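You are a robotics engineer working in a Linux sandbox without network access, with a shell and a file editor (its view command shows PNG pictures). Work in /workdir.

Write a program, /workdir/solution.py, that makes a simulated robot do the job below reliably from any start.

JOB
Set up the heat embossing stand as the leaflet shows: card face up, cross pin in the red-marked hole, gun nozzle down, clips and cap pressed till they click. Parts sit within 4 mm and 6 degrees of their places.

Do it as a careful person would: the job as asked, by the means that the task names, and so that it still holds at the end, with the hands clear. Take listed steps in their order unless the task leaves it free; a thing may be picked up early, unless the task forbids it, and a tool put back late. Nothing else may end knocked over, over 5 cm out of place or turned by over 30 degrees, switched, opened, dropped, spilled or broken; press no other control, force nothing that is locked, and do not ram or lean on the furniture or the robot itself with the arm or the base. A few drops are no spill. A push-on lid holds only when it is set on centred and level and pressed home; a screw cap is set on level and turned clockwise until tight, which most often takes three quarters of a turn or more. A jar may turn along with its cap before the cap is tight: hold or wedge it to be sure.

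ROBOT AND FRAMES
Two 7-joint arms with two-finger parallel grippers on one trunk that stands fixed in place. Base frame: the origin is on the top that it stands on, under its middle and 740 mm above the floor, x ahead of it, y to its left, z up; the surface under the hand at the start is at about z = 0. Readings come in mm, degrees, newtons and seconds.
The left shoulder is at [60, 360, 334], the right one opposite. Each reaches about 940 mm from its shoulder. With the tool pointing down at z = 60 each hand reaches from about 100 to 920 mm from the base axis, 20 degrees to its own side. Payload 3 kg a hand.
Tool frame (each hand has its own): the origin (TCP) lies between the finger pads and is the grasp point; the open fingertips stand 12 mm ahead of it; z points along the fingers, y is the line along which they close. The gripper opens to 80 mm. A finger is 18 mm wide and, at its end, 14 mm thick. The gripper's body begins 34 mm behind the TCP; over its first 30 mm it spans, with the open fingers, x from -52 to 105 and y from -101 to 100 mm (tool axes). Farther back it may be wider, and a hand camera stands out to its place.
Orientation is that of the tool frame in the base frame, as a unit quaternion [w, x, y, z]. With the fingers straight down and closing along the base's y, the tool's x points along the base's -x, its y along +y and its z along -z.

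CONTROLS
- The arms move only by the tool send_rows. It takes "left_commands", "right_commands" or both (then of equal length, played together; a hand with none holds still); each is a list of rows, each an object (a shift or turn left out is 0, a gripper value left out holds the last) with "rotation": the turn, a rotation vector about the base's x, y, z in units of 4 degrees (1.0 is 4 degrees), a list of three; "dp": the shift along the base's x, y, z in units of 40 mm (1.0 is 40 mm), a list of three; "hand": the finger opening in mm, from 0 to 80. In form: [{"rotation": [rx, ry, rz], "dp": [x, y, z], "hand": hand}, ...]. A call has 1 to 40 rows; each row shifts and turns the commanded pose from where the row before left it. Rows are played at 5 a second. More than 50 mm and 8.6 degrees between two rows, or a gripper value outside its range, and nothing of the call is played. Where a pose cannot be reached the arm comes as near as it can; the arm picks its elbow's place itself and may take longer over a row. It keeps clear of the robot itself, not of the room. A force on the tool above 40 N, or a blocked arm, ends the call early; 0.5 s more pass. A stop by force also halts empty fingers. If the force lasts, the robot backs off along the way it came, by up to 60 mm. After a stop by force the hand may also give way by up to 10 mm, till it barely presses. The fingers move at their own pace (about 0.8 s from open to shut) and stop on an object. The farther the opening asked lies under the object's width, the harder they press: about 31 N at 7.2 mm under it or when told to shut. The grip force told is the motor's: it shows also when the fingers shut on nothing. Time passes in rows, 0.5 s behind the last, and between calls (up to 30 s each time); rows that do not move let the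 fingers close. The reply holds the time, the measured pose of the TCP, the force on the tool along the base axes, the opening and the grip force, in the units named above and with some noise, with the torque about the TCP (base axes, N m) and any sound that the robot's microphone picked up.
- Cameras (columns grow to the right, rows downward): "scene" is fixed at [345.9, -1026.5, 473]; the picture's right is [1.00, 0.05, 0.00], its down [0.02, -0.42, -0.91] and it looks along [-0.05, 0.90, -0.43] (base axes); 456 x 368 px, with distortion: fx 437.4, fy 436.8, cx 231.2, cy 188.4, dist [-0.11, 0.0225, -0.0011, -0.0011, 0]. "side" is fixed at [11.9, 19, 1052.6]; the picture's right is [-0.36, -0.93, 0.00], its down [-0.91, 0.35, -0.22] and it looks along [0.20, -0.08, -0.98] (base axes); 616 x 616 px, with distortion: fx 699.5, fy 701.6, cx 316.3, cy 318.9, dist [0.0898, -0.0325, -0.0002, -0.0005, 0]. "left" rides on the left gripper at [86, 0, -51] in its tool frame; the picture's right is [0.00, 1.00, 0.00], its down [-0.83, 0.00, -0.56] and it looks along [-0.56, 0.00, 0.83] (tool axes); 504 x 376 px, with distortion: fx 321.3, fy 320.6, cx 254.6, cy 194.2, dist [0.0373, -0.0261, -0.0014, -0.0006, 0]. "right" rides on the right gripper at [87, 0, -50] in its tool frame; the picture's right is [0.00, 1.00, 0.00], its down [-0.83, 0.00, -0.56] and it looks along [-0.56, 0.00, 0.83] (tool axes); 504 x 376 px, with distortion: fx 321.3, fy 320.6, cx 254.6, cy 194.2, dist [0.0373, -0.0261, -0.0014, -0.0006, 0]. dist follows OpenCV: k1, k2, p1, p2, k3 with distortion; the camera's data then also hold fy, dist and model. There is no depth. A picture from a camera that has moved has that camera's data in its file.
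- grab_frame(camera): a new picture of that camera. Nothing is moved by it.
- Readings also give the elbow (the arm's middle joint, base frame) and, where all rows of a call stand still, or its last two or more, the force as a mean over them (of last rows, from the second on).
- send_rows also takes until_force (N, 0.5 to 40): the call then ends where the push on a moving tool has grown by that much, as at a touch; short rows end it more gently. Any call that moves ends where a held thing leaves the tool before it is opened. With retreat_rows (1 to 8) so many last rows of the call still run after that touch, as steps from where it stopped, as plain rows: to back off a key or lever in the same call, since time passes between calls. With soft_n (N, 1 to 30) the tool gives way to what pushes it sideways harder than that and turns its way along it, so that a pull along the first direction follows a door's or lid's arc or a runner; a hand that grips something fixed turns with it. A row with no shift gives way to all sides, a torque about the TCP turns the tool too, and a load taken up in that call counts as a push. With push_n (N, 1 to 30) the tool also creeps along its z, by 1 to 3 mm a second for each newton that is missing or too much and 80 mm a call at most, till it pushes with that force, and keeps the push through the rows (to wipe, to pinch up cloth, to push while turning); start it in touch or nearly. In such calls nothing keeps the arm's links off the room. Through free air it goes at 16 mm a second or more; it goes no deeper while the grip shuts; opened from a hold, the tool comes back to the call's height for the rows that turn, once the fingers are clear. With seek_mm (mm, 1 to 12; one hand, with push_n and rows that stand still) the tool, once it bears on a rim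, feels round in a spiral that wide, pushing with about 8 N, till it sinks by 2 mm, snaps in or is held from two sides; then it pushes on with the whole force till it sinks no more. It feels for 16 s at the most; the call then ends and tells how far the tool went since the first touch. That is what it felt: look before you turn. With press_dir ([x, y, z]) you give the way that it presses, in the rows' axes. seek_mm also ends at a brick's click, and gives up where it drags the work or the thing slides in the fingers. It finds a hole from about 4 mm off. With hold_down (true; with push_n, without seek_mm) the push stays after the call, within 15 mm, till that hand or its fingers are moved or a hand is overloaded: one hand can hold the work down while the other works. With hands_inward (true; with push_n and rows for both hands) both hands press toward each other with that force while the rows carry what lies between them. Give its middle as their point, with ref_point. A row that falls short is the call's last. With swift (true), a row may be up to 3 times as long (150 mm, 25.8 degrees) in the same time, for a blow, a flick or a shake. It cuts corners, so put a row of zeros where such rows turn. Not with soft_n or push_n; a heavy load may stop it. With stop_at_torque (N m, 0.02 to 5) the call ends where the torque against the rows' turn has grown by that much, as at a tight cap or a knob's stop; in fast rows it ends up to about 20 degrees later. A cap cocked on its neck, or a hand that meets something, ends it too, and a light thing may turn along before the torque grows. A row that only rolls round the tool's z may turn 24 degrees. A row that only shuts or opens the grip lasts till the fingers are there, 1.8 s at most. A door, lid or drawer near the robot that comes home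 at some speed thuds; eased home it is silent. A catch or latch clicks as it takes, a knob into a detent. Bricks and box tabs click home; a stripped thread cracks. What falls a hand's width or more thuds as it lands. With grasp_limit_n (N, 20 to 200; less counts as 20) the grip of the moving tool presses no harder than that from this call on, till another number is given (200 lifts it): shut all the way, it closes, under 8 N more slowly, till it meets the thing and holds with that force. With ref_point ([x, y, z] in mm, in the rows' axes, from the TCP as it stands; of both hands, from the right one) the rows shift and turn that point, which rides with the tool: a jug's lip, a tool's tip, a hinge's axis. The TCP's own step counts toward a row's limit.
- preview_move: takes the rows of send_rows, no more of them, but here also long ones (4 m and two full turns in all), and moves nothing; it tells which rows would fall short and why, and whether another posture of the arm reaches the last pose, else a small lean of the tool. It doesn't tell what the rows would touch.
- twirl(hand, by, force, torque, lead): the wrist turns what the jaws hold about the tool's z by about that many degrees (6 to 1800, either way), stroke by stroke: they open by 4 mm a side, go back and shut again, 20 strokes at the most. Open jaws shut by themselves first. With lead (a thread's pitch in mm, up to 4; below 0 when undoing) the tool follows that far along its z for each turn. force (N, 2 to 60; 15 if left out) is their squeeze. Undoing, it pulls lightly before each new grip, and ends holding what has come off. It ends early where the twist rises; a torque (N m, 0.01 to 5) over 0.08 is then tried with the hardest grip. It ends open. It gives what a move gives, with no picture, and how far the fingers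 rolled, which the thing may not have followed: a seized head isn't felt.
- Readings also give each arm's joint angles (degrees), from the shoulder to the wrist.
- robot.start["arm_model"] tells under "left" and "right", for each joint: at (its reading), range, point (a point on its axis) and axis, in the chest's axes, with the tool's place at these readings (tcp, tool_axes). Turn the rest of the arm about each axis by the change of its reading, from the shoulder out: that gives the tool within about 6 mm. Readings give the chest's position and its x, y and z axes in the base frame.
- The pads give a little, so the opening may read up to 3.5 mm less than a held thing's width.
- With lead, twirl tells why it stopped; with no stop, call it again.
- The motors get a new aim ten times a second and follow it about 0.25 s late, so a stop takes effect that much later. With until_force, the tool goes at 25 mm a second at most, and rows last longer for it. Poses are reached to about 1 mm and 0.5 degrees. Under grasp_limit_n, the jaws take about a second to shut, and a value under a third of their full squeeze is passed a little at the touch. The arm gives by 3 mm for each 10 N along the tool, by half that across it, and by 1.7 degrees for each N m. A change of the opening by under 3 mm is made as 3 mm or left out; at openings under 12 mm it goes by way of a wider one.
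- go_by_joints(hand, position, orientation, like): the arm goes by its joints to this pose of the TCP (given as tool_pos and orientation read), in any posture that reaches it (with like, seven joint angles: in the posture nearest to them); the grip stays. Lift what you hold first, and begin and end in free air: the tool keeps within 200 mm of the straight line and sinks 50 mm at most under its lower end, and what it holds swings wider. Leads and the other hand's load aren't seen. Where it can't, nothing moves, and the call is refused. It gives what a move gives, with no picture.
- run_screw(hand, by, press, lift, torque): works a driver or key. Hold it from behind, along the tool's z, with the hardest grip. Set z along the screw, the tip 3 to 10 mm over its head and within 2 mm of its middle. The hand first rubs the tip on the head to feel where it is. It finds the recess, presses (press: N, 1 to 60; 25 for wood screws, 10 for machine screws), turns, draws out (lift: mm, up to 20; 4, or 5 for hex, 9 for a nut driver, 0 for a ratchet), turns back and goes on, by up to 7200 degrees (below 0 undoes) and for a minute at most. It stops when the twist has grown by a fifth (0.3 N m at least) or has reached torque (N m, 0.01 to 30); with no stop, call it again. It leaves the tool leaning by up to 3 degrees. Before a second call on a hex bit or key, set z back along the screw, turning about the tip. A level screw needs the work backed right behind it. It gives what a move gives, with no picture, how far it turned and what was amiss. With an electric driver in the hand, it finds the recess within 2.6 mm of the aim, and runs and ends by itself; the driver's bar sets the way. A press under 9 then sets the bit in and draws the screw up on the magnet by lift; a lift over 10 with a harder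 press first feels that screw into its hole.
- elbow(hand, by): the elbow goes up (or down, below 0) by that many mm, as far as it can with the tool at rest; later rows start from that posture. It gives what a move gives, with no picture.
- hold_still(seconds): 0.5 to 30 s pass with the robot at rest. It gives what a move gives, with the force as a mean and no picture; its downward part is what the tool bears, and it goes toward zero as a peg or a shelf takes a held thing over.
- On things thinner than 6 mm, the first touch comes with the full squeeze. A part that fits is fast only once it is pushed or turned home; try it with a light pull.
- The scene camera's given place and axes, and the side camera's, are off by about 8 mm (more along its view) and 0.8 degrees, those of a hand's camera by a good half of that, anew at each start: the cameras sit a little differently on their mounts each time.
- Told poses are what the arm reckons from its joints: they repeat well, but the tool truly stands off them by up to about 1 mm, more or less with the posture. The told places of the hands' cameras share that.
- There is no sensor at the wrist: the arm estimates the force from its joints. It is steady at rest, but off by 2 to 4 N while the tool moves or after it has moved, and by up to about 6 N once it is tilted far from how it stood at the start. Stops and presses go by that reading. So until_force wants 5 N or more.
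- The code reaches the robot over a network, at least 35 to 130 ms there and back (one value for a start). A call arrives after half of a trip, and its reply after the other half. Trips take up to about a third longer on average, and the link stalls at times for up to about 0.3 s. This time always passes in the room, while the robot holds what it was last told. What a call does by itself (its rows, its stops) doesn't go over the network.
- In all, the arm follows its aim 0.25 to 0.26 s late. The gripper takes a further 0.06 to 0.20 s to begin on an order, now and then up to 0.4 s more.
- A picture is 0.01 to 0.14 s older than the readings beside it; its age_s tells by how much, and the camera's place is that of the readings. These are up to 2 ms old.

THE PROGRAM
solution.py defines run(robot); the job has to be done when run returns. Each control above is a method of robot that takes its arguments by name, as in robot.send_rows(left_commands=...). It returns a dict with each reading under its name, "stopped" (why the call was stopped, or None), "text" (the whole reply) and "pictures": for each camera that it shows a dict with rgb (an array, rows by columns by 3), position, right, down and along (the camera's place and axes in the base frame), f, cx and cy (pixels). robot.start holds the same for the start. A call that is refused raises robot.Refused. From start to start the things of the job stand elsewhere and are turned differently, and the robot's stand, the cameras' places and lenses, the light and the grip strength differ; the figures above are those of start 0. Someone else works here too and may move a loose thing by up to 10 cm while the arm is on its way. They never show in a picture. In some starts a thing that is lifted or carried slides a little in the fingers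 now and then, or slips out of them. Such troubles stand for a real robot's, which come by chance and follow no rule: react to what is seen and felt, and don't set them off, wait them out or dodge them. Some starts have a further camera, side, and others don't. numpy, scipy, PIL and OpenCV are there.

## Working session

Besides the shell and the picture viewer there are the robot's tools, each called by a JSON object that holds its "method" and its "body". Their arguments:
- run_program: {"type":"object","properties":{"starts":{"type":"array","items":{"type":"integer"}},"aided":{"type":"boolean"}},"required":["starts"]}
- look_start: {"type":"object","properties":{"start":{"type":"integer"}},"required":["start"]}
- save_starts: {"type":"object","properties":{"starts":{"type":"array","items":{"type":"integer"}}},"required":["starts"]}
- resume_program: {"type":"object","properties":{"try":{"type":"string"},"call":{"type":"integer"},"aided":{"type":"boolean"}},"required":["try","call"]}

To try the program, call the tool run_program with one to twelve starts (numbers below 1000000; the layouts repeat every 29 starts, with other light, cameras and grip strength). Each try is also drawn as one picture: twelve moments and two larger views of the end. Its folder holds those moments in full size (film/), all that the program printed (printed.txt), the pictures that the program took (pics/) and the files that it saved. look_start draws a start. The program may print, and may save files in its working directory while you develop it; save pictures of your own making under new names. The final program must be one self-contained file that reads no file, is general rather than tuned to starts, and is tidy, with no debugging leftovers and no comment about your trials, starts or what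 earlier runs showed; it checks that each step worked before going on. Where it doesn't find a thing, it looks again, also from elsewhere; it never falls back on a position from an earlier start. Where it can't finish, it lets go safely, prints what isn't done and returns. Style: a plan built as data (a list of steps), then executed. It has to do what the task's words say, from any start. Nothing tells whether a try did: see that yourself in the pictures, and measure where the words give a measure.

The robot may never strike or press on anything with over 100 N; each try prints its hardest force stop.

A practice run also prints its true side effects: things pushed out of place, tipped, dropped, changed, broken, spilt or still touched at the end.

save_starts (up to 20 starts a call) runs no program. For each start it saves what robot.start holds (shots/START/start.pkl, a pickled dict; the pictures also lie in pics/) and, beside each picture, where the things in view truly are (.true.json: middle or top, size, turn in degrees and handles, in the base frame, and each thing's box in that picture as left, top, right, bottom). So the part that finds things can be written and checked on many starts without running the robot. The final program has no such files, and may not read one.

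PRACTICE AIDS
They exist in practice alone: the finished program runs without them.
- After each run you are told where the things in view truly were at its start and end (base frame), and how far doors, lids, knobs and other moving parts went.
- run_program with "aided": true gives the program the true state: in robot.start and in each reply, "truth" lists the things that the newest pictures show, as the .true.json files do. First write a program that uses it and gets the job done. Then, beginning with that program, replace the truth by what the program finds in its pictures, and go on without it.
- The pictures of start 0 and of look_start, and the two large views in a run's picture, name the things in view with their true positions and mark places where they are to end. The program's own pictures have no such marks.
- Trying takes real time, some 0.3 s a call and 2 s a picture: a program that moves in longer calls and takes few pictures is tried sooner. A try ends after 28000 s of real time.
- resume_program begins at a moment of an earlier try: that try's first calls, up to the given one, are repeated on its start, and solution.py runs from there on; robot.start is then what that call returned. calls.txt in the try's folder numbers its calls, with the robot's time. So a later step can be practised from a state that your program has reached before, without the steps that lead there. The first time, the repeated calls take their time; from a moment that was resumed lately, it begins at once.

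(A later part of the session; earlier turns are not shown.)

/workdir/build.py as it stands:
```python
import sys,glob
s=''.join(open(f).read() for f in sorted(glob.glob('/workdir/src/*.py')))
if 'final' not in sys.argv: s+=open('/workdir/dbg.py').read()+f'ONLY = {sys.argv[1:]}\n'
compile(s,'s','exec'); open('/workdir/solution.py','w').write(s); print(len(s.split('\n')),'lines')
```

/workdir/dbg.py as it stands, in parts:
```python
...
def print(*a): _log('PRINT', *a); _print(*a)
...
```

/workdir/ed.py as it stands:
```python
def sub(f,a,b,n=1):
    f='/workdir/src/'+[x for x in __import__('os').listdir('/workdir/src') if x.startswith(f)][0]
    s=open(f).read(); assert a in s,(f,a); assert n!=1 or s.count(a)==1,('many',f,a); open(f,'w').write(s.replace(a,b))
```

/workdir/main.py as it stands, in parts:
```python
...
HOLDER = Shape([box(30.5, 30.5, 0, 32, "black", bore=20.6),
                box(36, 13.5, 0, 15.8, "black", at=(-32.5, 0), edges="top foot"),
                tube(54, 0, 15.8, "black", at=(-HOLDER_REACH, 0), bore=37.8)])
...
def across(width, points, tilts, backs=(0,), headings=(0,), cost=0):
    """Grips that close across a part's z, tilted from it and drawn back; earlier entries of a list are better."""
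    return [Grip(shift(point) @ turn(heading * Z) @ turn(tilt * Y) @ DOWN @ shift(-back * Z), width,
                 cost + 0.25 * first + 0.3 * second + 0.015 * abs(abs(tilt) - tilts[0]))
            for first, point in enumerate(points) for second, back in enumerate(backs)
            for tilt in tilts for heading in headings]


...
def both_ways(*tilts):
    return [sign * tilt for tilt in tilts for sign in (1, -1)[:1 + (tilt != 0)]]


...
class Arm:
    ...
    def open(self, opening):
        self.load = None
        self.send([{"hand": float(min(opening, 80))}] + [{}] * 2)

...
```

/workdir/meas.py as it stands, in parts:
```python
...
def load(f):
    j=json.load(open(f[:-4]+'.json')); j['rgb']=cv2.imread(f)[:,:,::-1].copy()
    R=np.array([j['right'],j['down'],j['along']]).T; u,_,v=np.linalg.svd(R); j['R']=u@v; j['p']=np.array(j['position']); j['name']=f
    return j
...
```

```bash
cd /workdir && cat src/e_arm.py src/d_finding.py
```

```text
# ---------------------------------------------------------------- moving an arm

def posture(side, tools):
    """For tool poses, about how an arm with its elbow up stands: its reach and its three wrist joints."""
    shoulder, axis = SHOULDER * [1, side, 1], tools[..., :3, 2]
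    flange = wrist = tools[..., :3, 3] - 212 * axis
    for _ in range(4):
        out, reach = unit(wrist - shoulder), distance(wrist, shoulder)
        normal = unit(np.cross(Z, out))
        droop = (np.arccos(np.clip((reach ** 2 + 47600) / (786 * reach), -1, 1)) + 0.21)[..., None]
        forearm = np.cos(droop) * out - np.sin(droop) * np.cross(out, normal)
        back = unit(dot(forearm, axis)[..., None] * axis - forearm + 0.7 * np.cross(normal, axis))
        wrist = flange + 88 * back
    spin = side * np.degrees(np.arctan2(dot(back, tools[..., :3, 1]), dot(back, tools[..., :3, 0])))
    bend = np.degrees(np.arctan2(-dot(forearm, back), dot(forearm, axis)))
    return reach, angle(np.cross(axis, back), normal), bend, (spin + 225) % 360 - 180


def strain(value, easy, limit):
    """Nothing while a value is easy, rising to one at its limit, and endless beyond."""
    share = np.maximum((value - easy) / (limit - easy), 0)
    return np.where(share > 1, np.inf, share ** 2)


def awkwardness(side, tools):
    reach, roll, bend, spin = posture(side, tools)
    clearance = distance(carry(tools, -110 * Z)[..., :2], SHOULDER[:2] * [1, -side])
    return (2 * strain(clearance, 280, 140) + 2 * strain(reach, 560, 705) + 3 * strain(reach, 380, 250)
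            + 2 * strain(roll, 40, 150) + 3 * strain(bend, 25, -24) + strain(np.abs(spin), 0, 156)
            + 2 * strain(angle(tools[..., :3, 2], -Z), 0, 100))


def line(start, end, length=45, degrees=8, twist=0):
    """Poses from start to end in even steps, with so many whole extra turns about the tool's z."""
    bow = swing(start[:3, 2], end[:3, 2])
    roll = turn_between(turn(bow) @ start, end) @ end[:3, 2] + 360 * twist
    count = int(max(distance(start[:3, 3], end[:3, 3]) / length, np.hypot(np.linalg.norm(bow), roll) / degrees)) + 1
    return [frame((turn(share * bow) @ start @ turn(share * roll * Z))[:3, :3],
                  start[:3, 3] + share * (end[:3, 3] - start[:3, 3])) for share in np.arange(1, count + 1) / count]


def sweep(side, start, end):
    """The line from start to end that keeps the last joint of the wrist within its range."""
    def excursion(poses):
        return np.abs(np.unwrap(posture(side, np.array([start] + poses))[3], period=360)).max()

    return min((line(start, end, twist=twist) for twist in (0, 1, -1)), key=excursion)


def backed(tool, length):
    return tool @ shift(-length * Z)


class Linkage:
    """The joints of an arm, as the robot describes them."""

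    def __init__(self, start, name):
        self.model = {key: np.array(value, float) for key, value in start["arm_model"][name].items()}
        self.chest = frame(np.transpose(start["chest axes"]), start["chest position"])

    def stand(self, joints):
        """The axis of each joint, a point on each axis, and the tool's pose."""
        model, pose, axes, points = self.model, self.chest, [], []
        for axis, point, change in zip(model["axis"], model["point"], joints - model["at"]):
            axes.append(pose[:3, :3] @ axis)
            points.append(carry(pose, point))
            pose = pose @ turn(change * axis, point)
        return np.array(axes), np.array(points), pose @ frame(model["tool_axes"].T, model["tcp"])

    def forearm(self, joints, poses):
        """Points from elbow to wrist at each pose of a path, which the arm follows by the least turning.

        None if a joint would pass its range or whip round: there is no telling where the elbow goes then.
        """
        low, high = self.model["range"].T
        track = []
        for pose in poses:
            before = joints
            for _ in range(3):
                axes, points, tool = self.stand(joints)
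                rates = np.c_[np.radians(np.cross(axes, tool[:3, 3] - points)), axes].T
                joints = joints + np.linalg.pinv(rates) @ np.r_[pose[:3, 3] - tool[:3, 3], turn_between(tool, pose)]
            if np.abs(joints - before).max() > 28 or np.maximum(low - joints, joints - high).max() > 6:
                return None
            track.append(np.linspace(points[3], points[4], len(FOREARM)))
        return np.array(track)


class Arm:
    """One arm with its hand and camera."""

    def __init__(self, robot, name):
        self.robot, self.name, self.side, self.linkage = robot, name, SIDES[name], Linkage(robot.start, name)
        self.mount, self.load, self.span, self.clicks, self.shunned = Mount(), None, 0, 0, []
        self.parking = frame(DOWN[:3, :3], [560, 360 * self.side, 470])
        self.bias, self.looks = np.zeros(3), 0
        self.read(robot.start)
        self.view(robot.start)

    def read(self, reply):
        w, x, y, z = reply[self.name + "_orientation"]
        self.pose = frame(Rotation.from_quat([x, y, z, w]).as_matrix(), reply[self.name + "_tool_pos"] + self.bias)
        self.gap = reply[self.name + "_finger_gap"]
        self.elbow, self.joints = np.array(reply[self.name + "_elbow"]), np.array(reply[self.name + "_joint angles"])
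        return reply

    def view(self, reply):
        """The reply's picture; its place also shows the bias of the tool's told position."""
        view = View(reply["pictures"][self.name], self.gap, self.mount)
        self.looks += 1
        change = (view.tool[:3, 3] - self.pose[:3, 3]) / self.looks
        self.bias, self.pose = self.bias + change, shift(change) @ self.pose
        return view

    def look(self):
        self.send([{}] * 2)
        return self.view(self.robot.grab_frame(camera=self.name))

    def rows(self, poses):
        return [{"dp": ((b[:3, 3] - a[:3, 3]) / 40).tolist(), "rotation": (turn_between(a, b) / 4).tolist()}
                for a, b in zip([self.pose] + poses, poses)]

    def send(self, rows, **options):
        """Play rows; tell whether the call was stopped."""
        try:
            reply = self.read(self.robot.send_rows(**{self.name + "_commands": rows}, **options))
        except self.robot.Refused as refusal:
            raise Trouble(f"the {self.name} arm refused a move ({refusal})") from refusal
        self.clicks += any(sound in str(reply.get("heard")) for sound in ("snap", "click"))
        if self.load and self.gap < max(self.span - 6, 1):
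            part, self.load = self.load, None
            body = Body(part.kind.shape, self.pose @ part.in_hand)
            part.body, part.lost = body.moved(shift((20 - body.middle[2]) * Z)), True
            raise Trouble(f"the {part.name} has left the fingers")
        return reply["stopped"] is not None

    def reaches(self, poses, obstacles):
        """Whether the arm can follow these poses from where it is, with its forearm clear of the obstacles."""
        track = self.linkage.forearm(self.joints, [self.pose] + poses)
        if track is None:
            return False
        spare = np.min([body.gap(track.reshape(-1, 3)) for body in obstacles], 0).reshape(len(track), -1) - FOREARM
        if (spare < np.minimum(spare[0] - 10, 0)).any():
            return False
        rows = self.rows(poses[::-len(poses) // 39][::-1])
        try:
            reply = self.robot.preview_move(**{self.name + "_commands": rows})
        except self.robot.Refused:
            return False
        return not any("would fall short" in key for key in reply)

    def follow(self, poses, opening=None):
        """Go through free air."""
        rows = self.rows(poses)
        if opening:
            rows[0]["hand"] = float(opening)
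        for first in range(0, len(rows), 40):
            if self.send(rows[first:first + 40]):
                raise Trouble(f"the {self.name} arm was stopped on its way")
        if not near(self.pose, poses[-1], 4, 2) and near(self.pose, poses[-1], 30, 10):
            self.send(self.rows(line(self.pose, poses[-1], 10)) + [{}])
        if not near(self.pose, poses[-1], 6, 3):
            raise Trouble(f"the {self.name} arm fell short")

    def raise_elbow(self):
        """The elbow swivels aside from move to move; bring it back over the line from shoulder to wrist."""
        shoulder = SHOULDER * [1, self.side, 1]
        if abs((self.elbow - shoulder) @ unit(np.cross(Z, carry(self.pose, -212 * Z) - shoulder))) > 70:
            with suppress(self.robot.Refused):
                self.read(self.robot.elbow(hand=self.name, by=300))

    def untwist(self):
        """At the parking pose, undo the twist that the joints have gathered."""
        if np.abs(self.joints - PARKED_JOINTS).max() > 25:
            with suppress(self.robot.Refused):
                self.read(self.robot.go_by_joints(hand=self.name, position=self.parking[:3, 3].tolist(),
                                                  orientation=[0, 0, 1, 0], like=PARKED_JOINTS))

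    def settle(self, pose, tip):
        """Come to rest at a pose close by, as exactly as the arm can at this point of the tool's frame."""
        for within in np.arange(0.4, 0.9, 0.07):
            if near(self.pose @ shift(tip), pose @ shift(tip), within, within):
                return
            if self.send(self.rows(line(self.pose, pose, 4, 2)) + [{}], until_force=12):
                return

    def feel(self, pose, step=2.0, force=7):
        """Go straight toward a pose till something is touched; tell whether it was."""
        return self.send(self.rows(line(self.pose, pose, max(step, distance(self.pose[:3, 3], pose[:3, 3]) / 39))),
                         until_force=force)

    def wiggle(self, axes):
        """Bear lightly along the third axis and circle a little, so that a part held up on a rim drops in."""
        pressed = shift(2 * axes[:, 2]) @ self.pose
        self.send(self.rows([shift(radius * axes @ [np.cos(phase), np.sin(phase), 0])
                             @ turn(0.6 * radius * np.sin(1.5 * phase) * axes[:, 2], pressed[:3, 3]) @ pressed
                             for radius in (0.7, 1.4) for phase in np.arange(10) * np.pi / 5] + [pressed]),
                  until_force=20)

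    def press(self, direction, step=1.0):
        """Push along a direction till a click is heard or the force stops the arm, then ease off."""
        start, clicks = self.pose, self.clicks
        for depth in np.arange(2 * step, 24, 2 * step):
            if self.send([{"dp": (step / 40 * direction).tolist()}] * 2):
                return
            if self.clicks > clicks:
                break
        lead = depth - (self.pose[:3, 3] - start[:3, 3]) @ direction
        self.send([{"dp": (-lead / 40 * direction).tolist()}, {}])

    def open(self, opening):
        self.load = None
        self.send([{"hand": float(min(opening, 80))}] + [{}] * 2)

    def shut(self, squeeze=200):
        self.send([{"hand": 0.0}] + [{}] * 3, grasp_limit_n=squeeze)

    def aimed(self, point, heading, tilt, length):
        """The tool pose that shows a point in the middle of the picture, from so far."""
        tool = turn(heading * Z) @ turn(tilt * Y) @ DOWN
        return shift(point - carry(tool @ CAMERA, length * Z)) @ tool


# ---------------------------------------------------------------- finding things

CELL = 3
FOUND, CONFIRMED, CLEAR = 0.36, 0.42, 0.65
WORKTOP = (np.array([20, -640]), np.array([745, 595]))
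LEVELS = np.arange(1, 60, 2)


def floor_height(floors, points):
    """The height of the table, the board or the base's plate under each point."""
    heights = np.zeros(len(points))
    for floor in floors:
        plate = floor.shape.prisms[0]
        within = (np.abs(carry(inverse(floor.pose), points)[:, :2]) < plate.half[:2] - 2.5).all(1)
        heights[within] = np.maximum(heights[within], floor.pose[2, 3] + plate.heights[1])
    return heights


def set_on(floors, body):
    points = body.points
    return body.moved(shift(Z * np.max(floor_height(floors, points) - points[:, 2])))


def relief(things, points):
    """The highest of the levels that the things reach over each point."""
    heights, points = np.zeros(len(points)), points * [1, 1, 0]
    for thing in things:
        close = thing.close(points, 0)
        gaps = thing.gap((points[close, None] + LEVELS[:, None] * Z).reshape(-1, 3))
        heights[close] = np.maximum(heights[close], (LEVELS * (gaps.reshape(-1, len(LEVELS)) < 1)).max(1))
    return heights


def settled(things, body):
    """The body lowered and tipped till its middle is as low as the things under it allow."""
    tips = patch(range(-14, 15), range(-14, 15), [0])
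    for _ in range(2):
        lifts = np.radians(tips) @ np.cross(body.points - body.middle, Z).T
        rises = np.quantile(relief(things, body.points) - body.points[:, 2] - lifts, 0.98, axis=1)
        lowest = np.argmin(rises + 0.01 * distance(tips, 0))
        body = body.moved(shift(rises[lowest] * Z) @ turn(tips[lowest], body.middle))
    return body


def seen_from_above(views, points, paints, screens):
    """Maps of how much a grid of points looks like each paint."""
    maps, total = {paint: np.zeros(points.shape[:2]) for paint in paints}, np.full(points.shape[:2], 1e-3)
    for view in views:
        pixels, seen = view.project(points)
        if seen.any():
            seen[seen] = view.sees(points[seen], None, screens)
            weight, tones = unit(view.eye - points[seen])[:, 2] ** 6, lookup(view.tones, pixels)[seen]
            total[seen] += weight
            for paint in paints:
                maps[paint][seen] += weight * likeness(tones, paint)
    return {paint: np.float32(image / total) for paint, image in maps.items()}


def stencil(body):
    """For each paint, a filter that answers to the body's look from above."""
    count = int(np.abs(body.points[:, :2]).max() / CELL) + 4
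    x, y = np.meshgrid(*[np.arange(-count, count + 1.0) * CELL] * 2, indexing="ij")
    back = inverse(body.pose)
    below, eye = carry(back, np.c_[x.ravel(), y.ravel(), np.full(x.size, -300)]), carry(back, 1e6 * Z)
    shown = np.full(x.size, "-", object)
    for prism in sorted(body.shape.prisms, key=lambda p: carry(body.pose, p.middle + p.half[2] * Z)[2]):
        shown[prism.hides(below, eye, 0.35 * prism.bevel)] = prism.paint
    shown = shown.reshape(x.shape)
    inside = shown != "-"
    rim = cv2.dilate(np.uint8(inside), np.ones((7, 7), np.uint8)) > cv2.dilate(np.uint8(inside), None)
    return {paint: np.float32((shown == paint) / inside.sum() - 0.6 * (shown == paint).sum() / inside.sum() * rim / rim.sum())
            for paint in set(shown[inside]) - {None}}


def likely_places(shape, lean, yaws, views, region=WORKTOP, floors=(), others=(), piled=False):
    """The bodies of this shape, leaning so, that best match by colour: on the bare floors, or piled on the others."""
    body = set_on([], Body(shape, turn(lean * Y) @ shift(-shape.middle)))
    widest = max(shape.prisms, key=lambda p: p.half[0] * p.half[1])
    height = max(carry(body.pose, widest.middle + end * widest.half[2] * Z)[2] for end in (1, -1))
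    x, y = np.meshgrid(*(np.arange(low, high, CELL) for low, high in zip(*region)), indexing="ij")
    grid = np.c_[x.ravel(), y.ravel(), np.zeros(x.size)]
    bare, tops = floor_height(floors, grid).reshape(x.shape), relief(others, grid).reshape(x.shape)
    ground = np.dstack([x, y, np.maximum(bare, tops * piled)])
    screens = [other for other in others if other.shape.radius > 200]
    maps = seen_from_above(views, ground + height * Z, {p.paint for p in shape.prisms} - {None}, screens)
    for paint, image in maps.items():
        twins = [Body(Shape([prism]), other.pose) for other in others for prism in other.shape.prisms
                 if prism.paint and likeness(hues(PAINTS[prism.paint]), paint) > 0.5]
        image[cv2.dilate(relief(twins, grid).reshape(x.shape), None) > 0] *= 0.4
    scores = np.array([sum(cv2.filter2D(maps[paint], -1, kernel, borderType=cv2.BORDER_REPLICATE)
                           for paint, kernel in stencil(body.moved(turn(yaw * Z))).items()) for yaw in yaws])
    taken = cv2.dilate(np.uint8(tops > bare + 3), np.ones((5, 5), np.uint8))
    scores[:, (taken != piled) | (relief(screens, grid).reshape(x.shape) > 0)] = -1
    found = []
    for _ in range(5):
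        k, i, j = np.unravel_index(np.argmax(scores), scores.shape)
        found.append(body.moved(shift(ground[i, j]) @ turn(yaws[k] * Z)))
        alike = np.abs((yaws - yaws[k] + 180) % 360 - 180) < 50
        scores[np.ix_(alike, *(np.abs(np.arange(size) - at) < 6 for size, at in zip(x.shape, (i, j))))] = -1
    return found


def best(found):
    """The pair of body and score that scores highest."""
    return max(found, key=lambda each: each[1])


def measure(guess, leans, views, floors, others, reach=6):
    """The best explanation of the views near a guess, resting flat if that will do, and its score."""
    def levelled(body):
        axis = body.pose[:3, 2]
        rest = np.radians(min(leans, key=lambda lean: abs(lean - angle(axis, Z))))
        wanted = np.cos(rest) * Z + np.sin(rest) * unit(axis * [1, 1, 0] + 1e-6 * X)
        return body.moved(turn(swing(axis, wanted), body.middle))

    def rated(body, spread, reach, bonus=0):
        body = fit(body, views, spread, others, reach)
        if set_on(floors, body).middle[2] > body.middle[2] + 0.5:
            body = fit(set_on(floors, body), views, (6, 6, 0.01, 0.01, 0.01, 5), others, 4)
        return body, agreement(body, views, others) * (1 + bonus)

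    views = [view for view in views if view.project(guess.middle)[1]]
    views = sorted(views, key=lambda view: distance(view.eye, guess.middle))[:5]
    free = (8, 8, 8, 15, 15, 15)
    found = [rated(guess, free, reach)]
    flat = set_on(floors, levelled(guess))
    low = guess.middle[2] < flat.middle[2] + 25
    if low and (relief(floors + others, flat.points) > 3 + floor_height(floors, flat.points).min()).any():
        found.append(rated(settled(floors + others, flat), free, reach))
    level = levelled(best(found)[0])
    found.append(rated(level, (3, 3, 3, 0.01, 0.01, 5), 3, 0.04))
    if low:
        found.append(rated(set_on(floors, level), (3, 3, 0.01, 0.01, 0.01, 5), 3, 0.08))
    return best(found)


def measure_widely(guess, leans, views, floors, others):
    """Measure a body; while the match is not clear, also from guesses that are shifted or tipped to each side."""
    found = [measure(guess, leans, views, floors, others, 5)]
    for side in (X, -X, Y, -Y):
        for motion in (shift(14 * side), turn(18 * side, guess.middle)) if best(found)[1] < CLEAR else ():
            body, score = measure(set_on(floors, guess.moved(motion)), leans, views, floors, others, 5)
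            found.append((body, 0.88 * score))
    return best(found)


def measure_held(guess, tool, view, others):
    """The best explanation of the view for a body between the fingers; a slide there must show clearly."""
    def fitted(body, spread, reach):
        return fit(body, [view], spread, others, reach, tool[:3, :3], tool[:3, 3])

    def evidence(body):
        pixels, _, matches = edge_matches(body, view, others)
        spacing = 0.55 * body.shape.step * view.scale(body.middle)
        distinct = 1 / np.exp(-np.square(distance(pixels[:, None], pixels) / spacing)).sum(1)
        return distinct @ (matches - 0.45), distinct.sum()

    stayed, loose = fitted(guess, (1, 0.5, 0.7, 0.7, 2, 0.7), 3), (5, 0.5, 5, 1, 10, 1)
    score, length = evidence(stayed)
    slid = [(fitted(guess, loose, 8), 0.05)]
    slid += [(fitted(guess.moved(tool @ shift([x, 0, z]) @ turn(tip * Y) @ inverse(tool)), loose, 4), 0.12)
             for x in (-6, 0, 6) for z in (-6, 0, 6, 12) for tip in range(-30, 31, 12)]
    return best([(stayed, score)] + [(body, evidence(body)[0] - doubt * (length + 4)) for body, doubt in slid
                                     if Body(PALM, tool).gap(body.points).min() > -2])[0]


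def sketch(view, bodies):
    """A mask of the pixels where the view shows the edges of these bodies."""
    mask = np.zeros(view.image.shape[:2], np.uint8)
    for body in bodies:
        points, tangents, _ = view.edges(body, [other for other in bodies if other is not body])
        ends = view.project(points[:, None] + 0.6 * body.shape.step * tangents[:, None] * [[1], [-1]])[0]
        cv2.polylines(mask, list(np.int32(ends.round())), False, 1, 3)
    return mask


def novelty(body, sketches, others):
    """How far the edges found for a body are enough and its own, not those in the sketches, from 0 to 1."""
    own = shown = 0
    for view, mask in sketches.items():
        pixels, counts, matches = edge_matches(body, view, others)
        columns, rows = np.int32(pixels.round()).T
        own, shown = own + counts * matches @ (1 - mask[rows, columns]), shown + counts @ matches
    return min(1, own / (0.5 * shown + 15))


def search(shape, leans, views, floors, others, region=WORKTOP, guesses=()):
    """The best match for a shape near the guesses or anywhere in the region, and its score.

    A match counts the less, the more it borrows its edges from other things or, away from the guesses, sinks into them.
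    """
    def judged(body, score):
        if score < FOUND / 2:
            return body, 0
        if all(distance(body.middle, guess.middle) > 10 for guess in guesses):
            score *= np.interp(min(other.gap(body.points).min() for other in others), (-16, -4), (0, 1))
        return body, score * novelty(body, sketches, others)

    sketches = {view: sketch(view, others) for view in views}
    found = [(None, 0)] + [judged(*measure(guess, leans, views, floors, others, 8)) for guess in guesses]
    for piled in (False, True):
        for lean in () if piled and best(found)[1] > CLEAR else leans:
            plain = lean % 180 == 0 and all(prism.round for prism in shape.prisms)
            yaws = np.arange(0, 360 if shape.prisms[1:] else 180, 360 if plain else min(15, 500 / shape.radius))
            found += [judged(*measure(set_on(floors, guess), leans, views, floors, others, 8))
                      for guess in likely_places(shape, lean, yaws, views, region, floors, others, piled)]
    tried = []
    for body, score in sorted(found, key=lambda each: -each[1]):
        fresh = score > FOUND / 2 and not any(near(body.pose, pose, 6, 25) for pose in tried)
        if fresh and len(tried) < 3 and best(found)[1] < CLEAR:
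            tried.append(body.pose)
            found.append(judged(*measure_widely(body, leans, views, floors, others)))
    return best(found)
```

```bash
cd /workdir && cat ed.py && python3 - <<'E'
from ed import sub
sub('b', '''        HOLDER, (0,), across(13.5, [(-31, 0, z) for z in (15, 17, 19)], both_ways(*range(0, 46, 5)), (0,), (0, 180)),
''', '''        HOLDER, (0,), [grip for heading, cost in ((180, 0), (0, 2)) for grip in across(
            13.5, [(-31, 0, z) for z in (15, 17, 19)], both_ways(*range(0, 46, 5)), (0,), (heading,), cost)],
''')
E
export OMP_NUM_THREADS=1 OPENBLAS_NUM_THREADS=1; python3 build.py; cat lb.py | head -60; cat sv.py
```

```text
def sub(f,a,b,n=1):
    f='/workdir/src/'+[x for x in __import__('os').listdir('/workdir/src') if x.startswith(f)][0]
    s=open(f).read(); assert a in s,(f,a); assert n!=1 or s.count(a)==1,('many',f,a); open(f,'w').write(s.replace(a,b))
2233 lines
"lb.py [i ...]: benchmark of the search for lost parts"
from pl import *
from multiprocessing import Pool
C=pickle.load(open('lostcases.pkl','rb'))
def setup(i):
    c=C[i]; rec,view=records(c['run']); sc,plan=scene_at(int(c['run'].split('start')[1])%29)
    for k,q in [('base',sc.base),*sc.parts.items()]:
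        q.lost=k not in c['poses']
        if not q.lost: q.body=Body(shape_of(k),c['poses'][k])
    part=sc.parts[c['name']]; part.lost=True
    for st in plan:
        if 'pot' not in st.part.name and not st.part.lost and st.place.holds(st.part): st.part.place=st.place
    views=[view(c['view']-k) for k in (2,1,0)]
    spot=carry(views[-1].told,340*Z); last=[r['poses'][c['name']] for r in rec if r['n']<c['n'] and c['name'] in r['poses']]
    if last: part.body=Body(part.kind.shape,last[-1])
    part.body=part.body.moved(shift(spot-part.body.middle))
    place=[st.place for st in plan if st.part is part][0]
    guesses=[Body(part.kind.shape, shift(-depth * place.direction) @ place.goal) for depth in range(0, place.travel, 14)]+[part.body]
    if 'pot' in part.name: guesses=[Body(part.kind.shape,sc.base.body.pose@shift([*r,PLATE])) for r in RINGS if not any(o.gap(carry(sc.base.body.pose,[[*r,30]]))[0]<0 for o in sc.others(part))][:1]+[part.body]
    return c,sc,part,views,spot,guesses
def one(i):
    c,sc,part,views,spot,guesses=setup(i); t=time.process_time(); got={}
    note=sc.note; sc.note=lambda p,b,s,v:(got.update(b=b,s=s),note(p,b,s,v))
    sc.find(part,views,part.kind.lies,(spot[:2]-160,spot[:2]+160),guesses)
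    T=c['truth']; b=got['b']; e=b.middle-T['centre'] if b else np.full(3,999.); lean=angle(b.pose[:3,2],-Z if part.name=='pin' else Z) if b else 0
    good=np.linalg.norm(e)<6 and abs(lean-T['tilt'])<9; inside=(abs(spot[:2]-T['centre'][:2])<160).all()
    tag='ok' if good and not part.lost else 'MISS' if part.lost and inside else 'away' if part.lost else 'FALSE'
    return i,tag,f"{i} {c['run']} {c['name']} {tag} score {got['s']:.2f} e{e.round(1)} lean {lean:.0f}/{T['tilt']} {time.process_time()-t:.0f}s",got['s'],time.process_time()-t
if __name__=='__main__':
    ids=[int(a) for a in sys.argv[1:]] or range(len(C))
    with Pool(2) as p: R=p.map(one,ids,1)
    for r in R:
        if r[1]!='ok' or r[3]<0.6 or len(sys.argv)>1: print(r[2])
    print({k:sum(r[1]==k for r in R) for k in ('ok','away','MISS','FALSE')},'mean cpu %.1f'%np.mean([r[4] for r in R]))
"sv.py run-glob: replay the survey of recorded runs and compare with the truth"
from pl import *
from multiprocessing import Pool
NAMES = {'tile': 'white tile', 'card': 'powdered card', 'column': 'square column', 'pin': 'cross pin', 'holder': 'holder arm', 'cap': 'column cap','gun': 'heat gun', 'first clip': 'red clip', 'second clip': 'red clip'}
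def one(run):
    s=int(run.split('start')[1]); t0=time.process_time(); sc=Scene(Rob(s%29))
    files=sorted([f for f in glob.glob(f'runs/{run}/pics/*.png') if not os.path.basename(f).startswith('000_')],key=lambda f:int(os.path.basename(f).split('_')[0]))[:12]
    R=pickle.load(open(f'runs/{run}/rec.pkl','rb')); M={h:Mount() for h in SIDES}
    views=[View(loadpic(f),R['views'][i]['gap'],M[f.split('_')[-1][:-4]]) for i,f in enumerate(files)]
    for m in M.values():
        own=[v for v in views[:8] if v.mount is m]; find_cast(own); find_fingers(finger_view(own))
    sc.find_stand(views); got={}; note=sc.note
    sc.note=lambda p,b,s,v:(got.update({p.name:s}),note(p,b,s,v))
    for p in sc.parts.values(): sc.find_at_start(p,views)
    d=pickle.load(open(f'scenes/{s%29}.pkl','rb')); out=''
    for k,p in sc.parts.items():
        if p.lost: out+=f' {k}:LOST'; continue
        e=min(distance(p.body.middle,Body(p.kind.shape,q).middle) for j,q in d['poses'].items() if j==k or 'clip' in j and 'clip' in k)
        if e>4 or got[k]<0.6: out+=f' {k}:e{e:.0f},s{got[k]:.2f}'
    lf=sc.walls[-1].pose[:3,3]-d['leaflet'][:3,3]
    return f'{run} {time.process_time()-t0:.0f}s board{(sc.board.pose-d["board"])[:3,3].round(1)} leaflet{lf.round()}{out}'
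if __name__=='__main__':
    runs=[d[5:] for g in sys.argv[1:] for d in sorted(glob.glob('runs/'+g))]
    with Pool(2) as p:
        for r in p.imap(one,runs): print(r,flush=True)
```

```bash
cd /workdir && export OMP_NUM_THREADS=1 OPENBLAS_NUM_THREADS=1; time python3 lb.py
```

```text
16 040_start1 copper pot ok score 0.50 e[ 0.4  0.  -0.2] lean 180/180 10s
18 040_start12 first clip ok score 0.56 e[ 0.1 -0.3 -1.2] lean 38/42 16s
24 040_start3 pin ok score 0.58 e[ 0.3 -0.6 -0. ] lean 90/91 10s
40 042_start10 holder MISS score 0.35 e[-0.3  4.5 -7. ] lean 0/90 9s
41 042_start10 holder away score 0.16 e[  42.  -169.2  123.3] lean 0/90 6s
42 042_start14 holder MISS score 0.27 e[-15.2  34.6   4. ] lean 0/12 18s
43 042_start14 holder FALSE score 0.46 e[-21.3 -62.3   4.5] lean 11/12 18s
45 042_start15 holder MISS score 0.26 e[  5.5  -0.8 -13.9] lean 0/33 15s
46 042_start15 holder MISS score 0.23 e[  5.   -0.3 -14.7] lean 0/33 19s
50 042_start6 cap FALSE score 0.72 e[-0.5 -0.3  0.9] lean 98/84 2s
60 042_start9 cap MISS score 0.11 e[ -2.    1.3 -90.8] lean 0/3 9s
61 042_start9 cap MISS score 0.26 e[  84.2   -9.4 -103.8] lean 90/3 13s
67 047_start107 copper pot ok score 0.54 e[-1.7 -1.5 -0.2] lean 88/88 10s
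82 050_start128 card away score 0.10 e[ 104.4 -252.3   -1.1] lean 0/17 5s
100 051_start143 pin away score 0.28 e[  80.3 -115.8  -74.1] lean 159/93 5s
{'ok': 91, 'away': 3, 'MISS': 6, 'FALSE': 2} mean cpu 4.7
real	4m8.599s
user	8m8.677s
sys	0m1.557s
```

```bash
cd /workdir && export OMP_NUM_THREADS=1 OPENBLAS_NUM_THREADS=1; time python3 sv.py '051_*'
```

```text
051_start128 44s board[-1.9 -0.3 -0. ] leaflet[2. 1. 0.]
051_start132 37s board[-0.8 -0.5  0. ] leaflet[2. 1. 0.]
051_start135 37s board[ 0.   0.7 -0. ] leaflet[2. 1. 0.]
051_start136 48s board[-0.7  0.4 -0. ] leaflet[2. 1. 0.]
051_start137 44s board[ 1.2  0.7 -0. ] leaflet[5. 4. 0.]
051_start138 44s board[ 0.9 -0.5 -0. ] leaflet[2. 1. 0.] column:e1,s0.59
051_start139 44s board[ 1.1  0.5 -0. ] leaflet[ 2. -2.  0.] column:e1,s0.58
051_start140 55s board[-0.3  0.7  0. ] leaflet[ 2. -2.  0.]
051_start141 47s board[ 0.7 -1.2  0. ] leaflet[ 2. -5.  0.] gold pot:e17,s0.74
051_start142 65s board[-0.5  0.6  0. ] leaflet[2. 1. 0.] column:e2,s0.53
051_start143 37s board[-1.5  1.1  0. ] leaflet[2. 1. 0.]
051_start144 44s board[ 0.3 -0.5 -0. ] leaflet[ 2. -2.  0.] column:e0,s0.56
real	4m53.890s
user	9m7.294s
sys	0m1.080s
```

```bash
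cd /workdir && export OMP_NUM_THREADS=1 OPENBLAS_NUM_THREADS=1; head -50 runs/051_start141/log.txt; cat t41.py; python3 - <<'E'
import pickle
C=pickle.load(open('lostcases.pkl','rb'))
for i in (99,100,101): c=C[i]; print(i,c['run'],c['name'],c['n'],c['view'],c['truth'])
E
```

```text
[54 56] find gun e[-0.1 -0.1 -0. ] lean 90.0/90
[54 56] find holder e[-0.8 -0.7 -0. ] lean 0.0/0 yaw 0.2/-90
[54 56] find card e[0.2 -1.1 -2.5] lean 0.0/0 yaw -0.1/-90
[54 56] find tile e[-0.2 -1. -0. ] lean 0.0/0 yaw 139.5/-131
[54 56] find column e[-0.5 -0.6 -0.2] lean 0.0/0 yaw 0.2/-90
[54 56] find pin e[-0. -0.4 -0. ] lean 90.0/91
[54 56] find first clip e[-0.1 -0.8 -0. ] lean 0.0/0
[54 56] find second clip e[0.2 -1.1 -0. ] lean 0.0/0
[54 56] find gold pot e[-0.1 -0.6 -0.2] lean 88.0/88
[54 56] find copper pot e[0.2 -0.8 -0.2] lean 0.0/0
[54 56] find silver pot e[0.2 -0.4 -0.2] lean 0.0/0
[54 56] find cap e[0.1 -1.1 -0. ] lean 0.0/0
[54 56] leg tile left [506. 272. 23.] tilt 0 cam 49 -> [402. -65. 36.] tilt 0 cam 90 1.9s
[60 94] refine tile e[-0.1 -0.8 -0. ] lean 0.0/0 yaw 139.5/-131 0.66 13
[60 94] leg tile left [506. 272. 23.] tilt 0 cam 49 -> [402. -65. 36.] tilt 0 cam 90 1.8s
[67 104] shut 55.0 [7. 24. 3. 144. -6. 12. -115.] [379. 0. 13. -119.]
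[71 109] load tile e[-0.3 -0.9 -0.8] lean 0.5/0 yaw -180.0/-90 0.80
[71 109] track base e[0.4 -0.8 -1.1] lean 0.0/0 yaw 0.1/-90 0.56 |
[73 112] settle [0.4 0.3 0.2] [31. 30. 18. 126. -22. 27. -24.] [466. 1. 26. -38.]
[74 115] feel touch [-0. -0.2 1.7] F [1.7, 1.3, -0.4] gap 55.0
[74 115] short -0.3
[78 119] track base e[0.3 -0.7 -1.3] lean 0.0/0 yaw 0.1/-90 0.67 |
[78 119] confirm ok tile e[-0.2 -1. -1.4] lean 0.2/0 yaw -179.9/-90 0.92
[78 119] leg card right [380. 204. 29.] tilt 0 cam -90 -> [402. -66. 43.] tilt 0 cam -90 0.1s
[86 130] refine card e[-0.3 -1. -0.7] lean 0.0/0 yaw 0.0/-90 0.55 13
[86 130] leg card right [380. 204. 31.] tilt 0 cam -90 -> [402. -66. 43.] tilt 0 cam -90 0.1s
[92 137] shut 53.1 [43. 45. 18. 102. -23. 36. -16.] [568. 0. 34. -30.]
[96 142] load card e[-1.1 0. -1.1] lean 0.2/0 yaw -0.1/-90 0.83
[96 142] track base e[-0.3 0.1 -1.3] lean 0.0/0 yaw -0.3/-90 0.56 |
[97 144] settle [-0.2 -0.2 0.2] [22. 20. 16. 145. -18. 17. -36.] [370. 0. 17. -49.]
[98 147] feel touch [0.8 1. 4.5] F [-2.3, 1.8, 0.0] gap 53.1
[98 147] short 2.5
[102 151] track base e[-0.4 0.3 -1.3] lean 0.0/0 yaw 0.0/-90 0.60 |
[102 151] confirm ok card e[-0.8 -1.2 0.2] lean 0.9/0 yaw 0.1/-90 0.84
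[102 151] leg first clip right [223. 116. 28.] tilt 10 cam -60 -> [402. -118. 52.] tilt 10 cam -110 1.3s
[108 157] refine first clip e[-0.3 -0.6 -0. ] lean 0.0/0 0.82 13
[108 157] leg first clip right [223. 116. 28.] tilt 10 cam -60 -> [402. -118. 52.] tilt 10 cam -110 1.2s
[115 166] shut 16.8 [49. 31. 21. 128. -36. 34. -20.] [449. 9. 29. -40.]
[119 170] load first clip e[-1.1 -0.3 0. ] lean 0.2/0 0.76
[119 170] track base e[-0.4 0.4 -1. ] lean 0.0/0 yaw 0.2/-90 0.80 |
[125 178] settle [-0.3 0.2 0.6] [23. 15. 12. 146. -18. 30. -18.] [367. 7. 29. -28.]
[126 180] feel touch [0.5 -0.3 4.3] F [-1.0, 0.0, 2.5] gap 16.8
[126 180] short 2.3
[131 186] send_rows heard = snap -0.9 26.9
[136 191] track base e[-0.4 0.3 -0.9] lean 0.0/0 yaw 0.2/-90 0.77 |
[136 191] confirm ok first clip e[-0.3 0.1 -0.7] lean 0.4/0 0.85
[136 191] leg second clip right [168. 199. 17.] tilt 0 cam -60 -> [401. -12. 51.] tilt 0 cam -90 1.0s
[141 197] elbow right [180. -155. 558.] -> [157. -149. 564.] [58. 31. 19. 122. -20. 30. -27.] tool moved 0.3
[143 198] refine second clip e[0. -0.7 -0. ] lean 0.0/0 0.76 13
[143 198] leg second clip right [168. 199. 17.] tilt 0 cam -60 -> [401. -12. 51.] tilt 0 cam -90 1.1s
from lb import *
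ims=[]
for i in map(int,sys.argv[1:]):
    c,sc,part,views,spot,guesses=setup(i); T=c['truth']; got={}
    sc.note=lambda p,b,s,v:got.update(b=b,s=s)
    sc.find(part,views,part.kind.lies,(spot[:2]-160,spot[:2]+160),guesses)
    ot=sc.others(part)+sc.walls+TRUNK; b=got['b']
    print(i,T,b.middle-T['centre'],got['s'],[round(agreement(b,[v],ot),2) for v in views],novelty(b,{v:sketch(v,ot) for v in views},ot))
    for v in views:
        x=draw(v,[b],ot,330,pad=20); ims.append(x if x is not None else np.zeros((330,330,3),np.uint8))
mont(ims,6,'v/s.png')
99 051_start143 pin 350 47 {'name': 'cross pin', 'centre': [427.0, -17.0, 110.0], 'size': [18.0, 18.0, 56.0], 'yaw': 18.0, 'tilt': 93, 'foot_top_z': [98.0, 122.0]}
100 051_start143 pin 398 58 {'name': 'cross pin', 'centre': [427.0, -17.0, 110.0], 'size': [18.0, 18.0, 56.0], 'yaw': 18.0, 'tilt': 93, 'foot_top_z': [98.0, 122.0]}
101 051_start144 gold pot 190 27 {'name': 'gold powder pot', 'centre': [121.0, 8.0, 19.0], 'size': [34.0, 34.0, 38.0], 'yaw': -154.0, 'tilt': 0, 'foot_top_z': [0.0, 38.0]}
```

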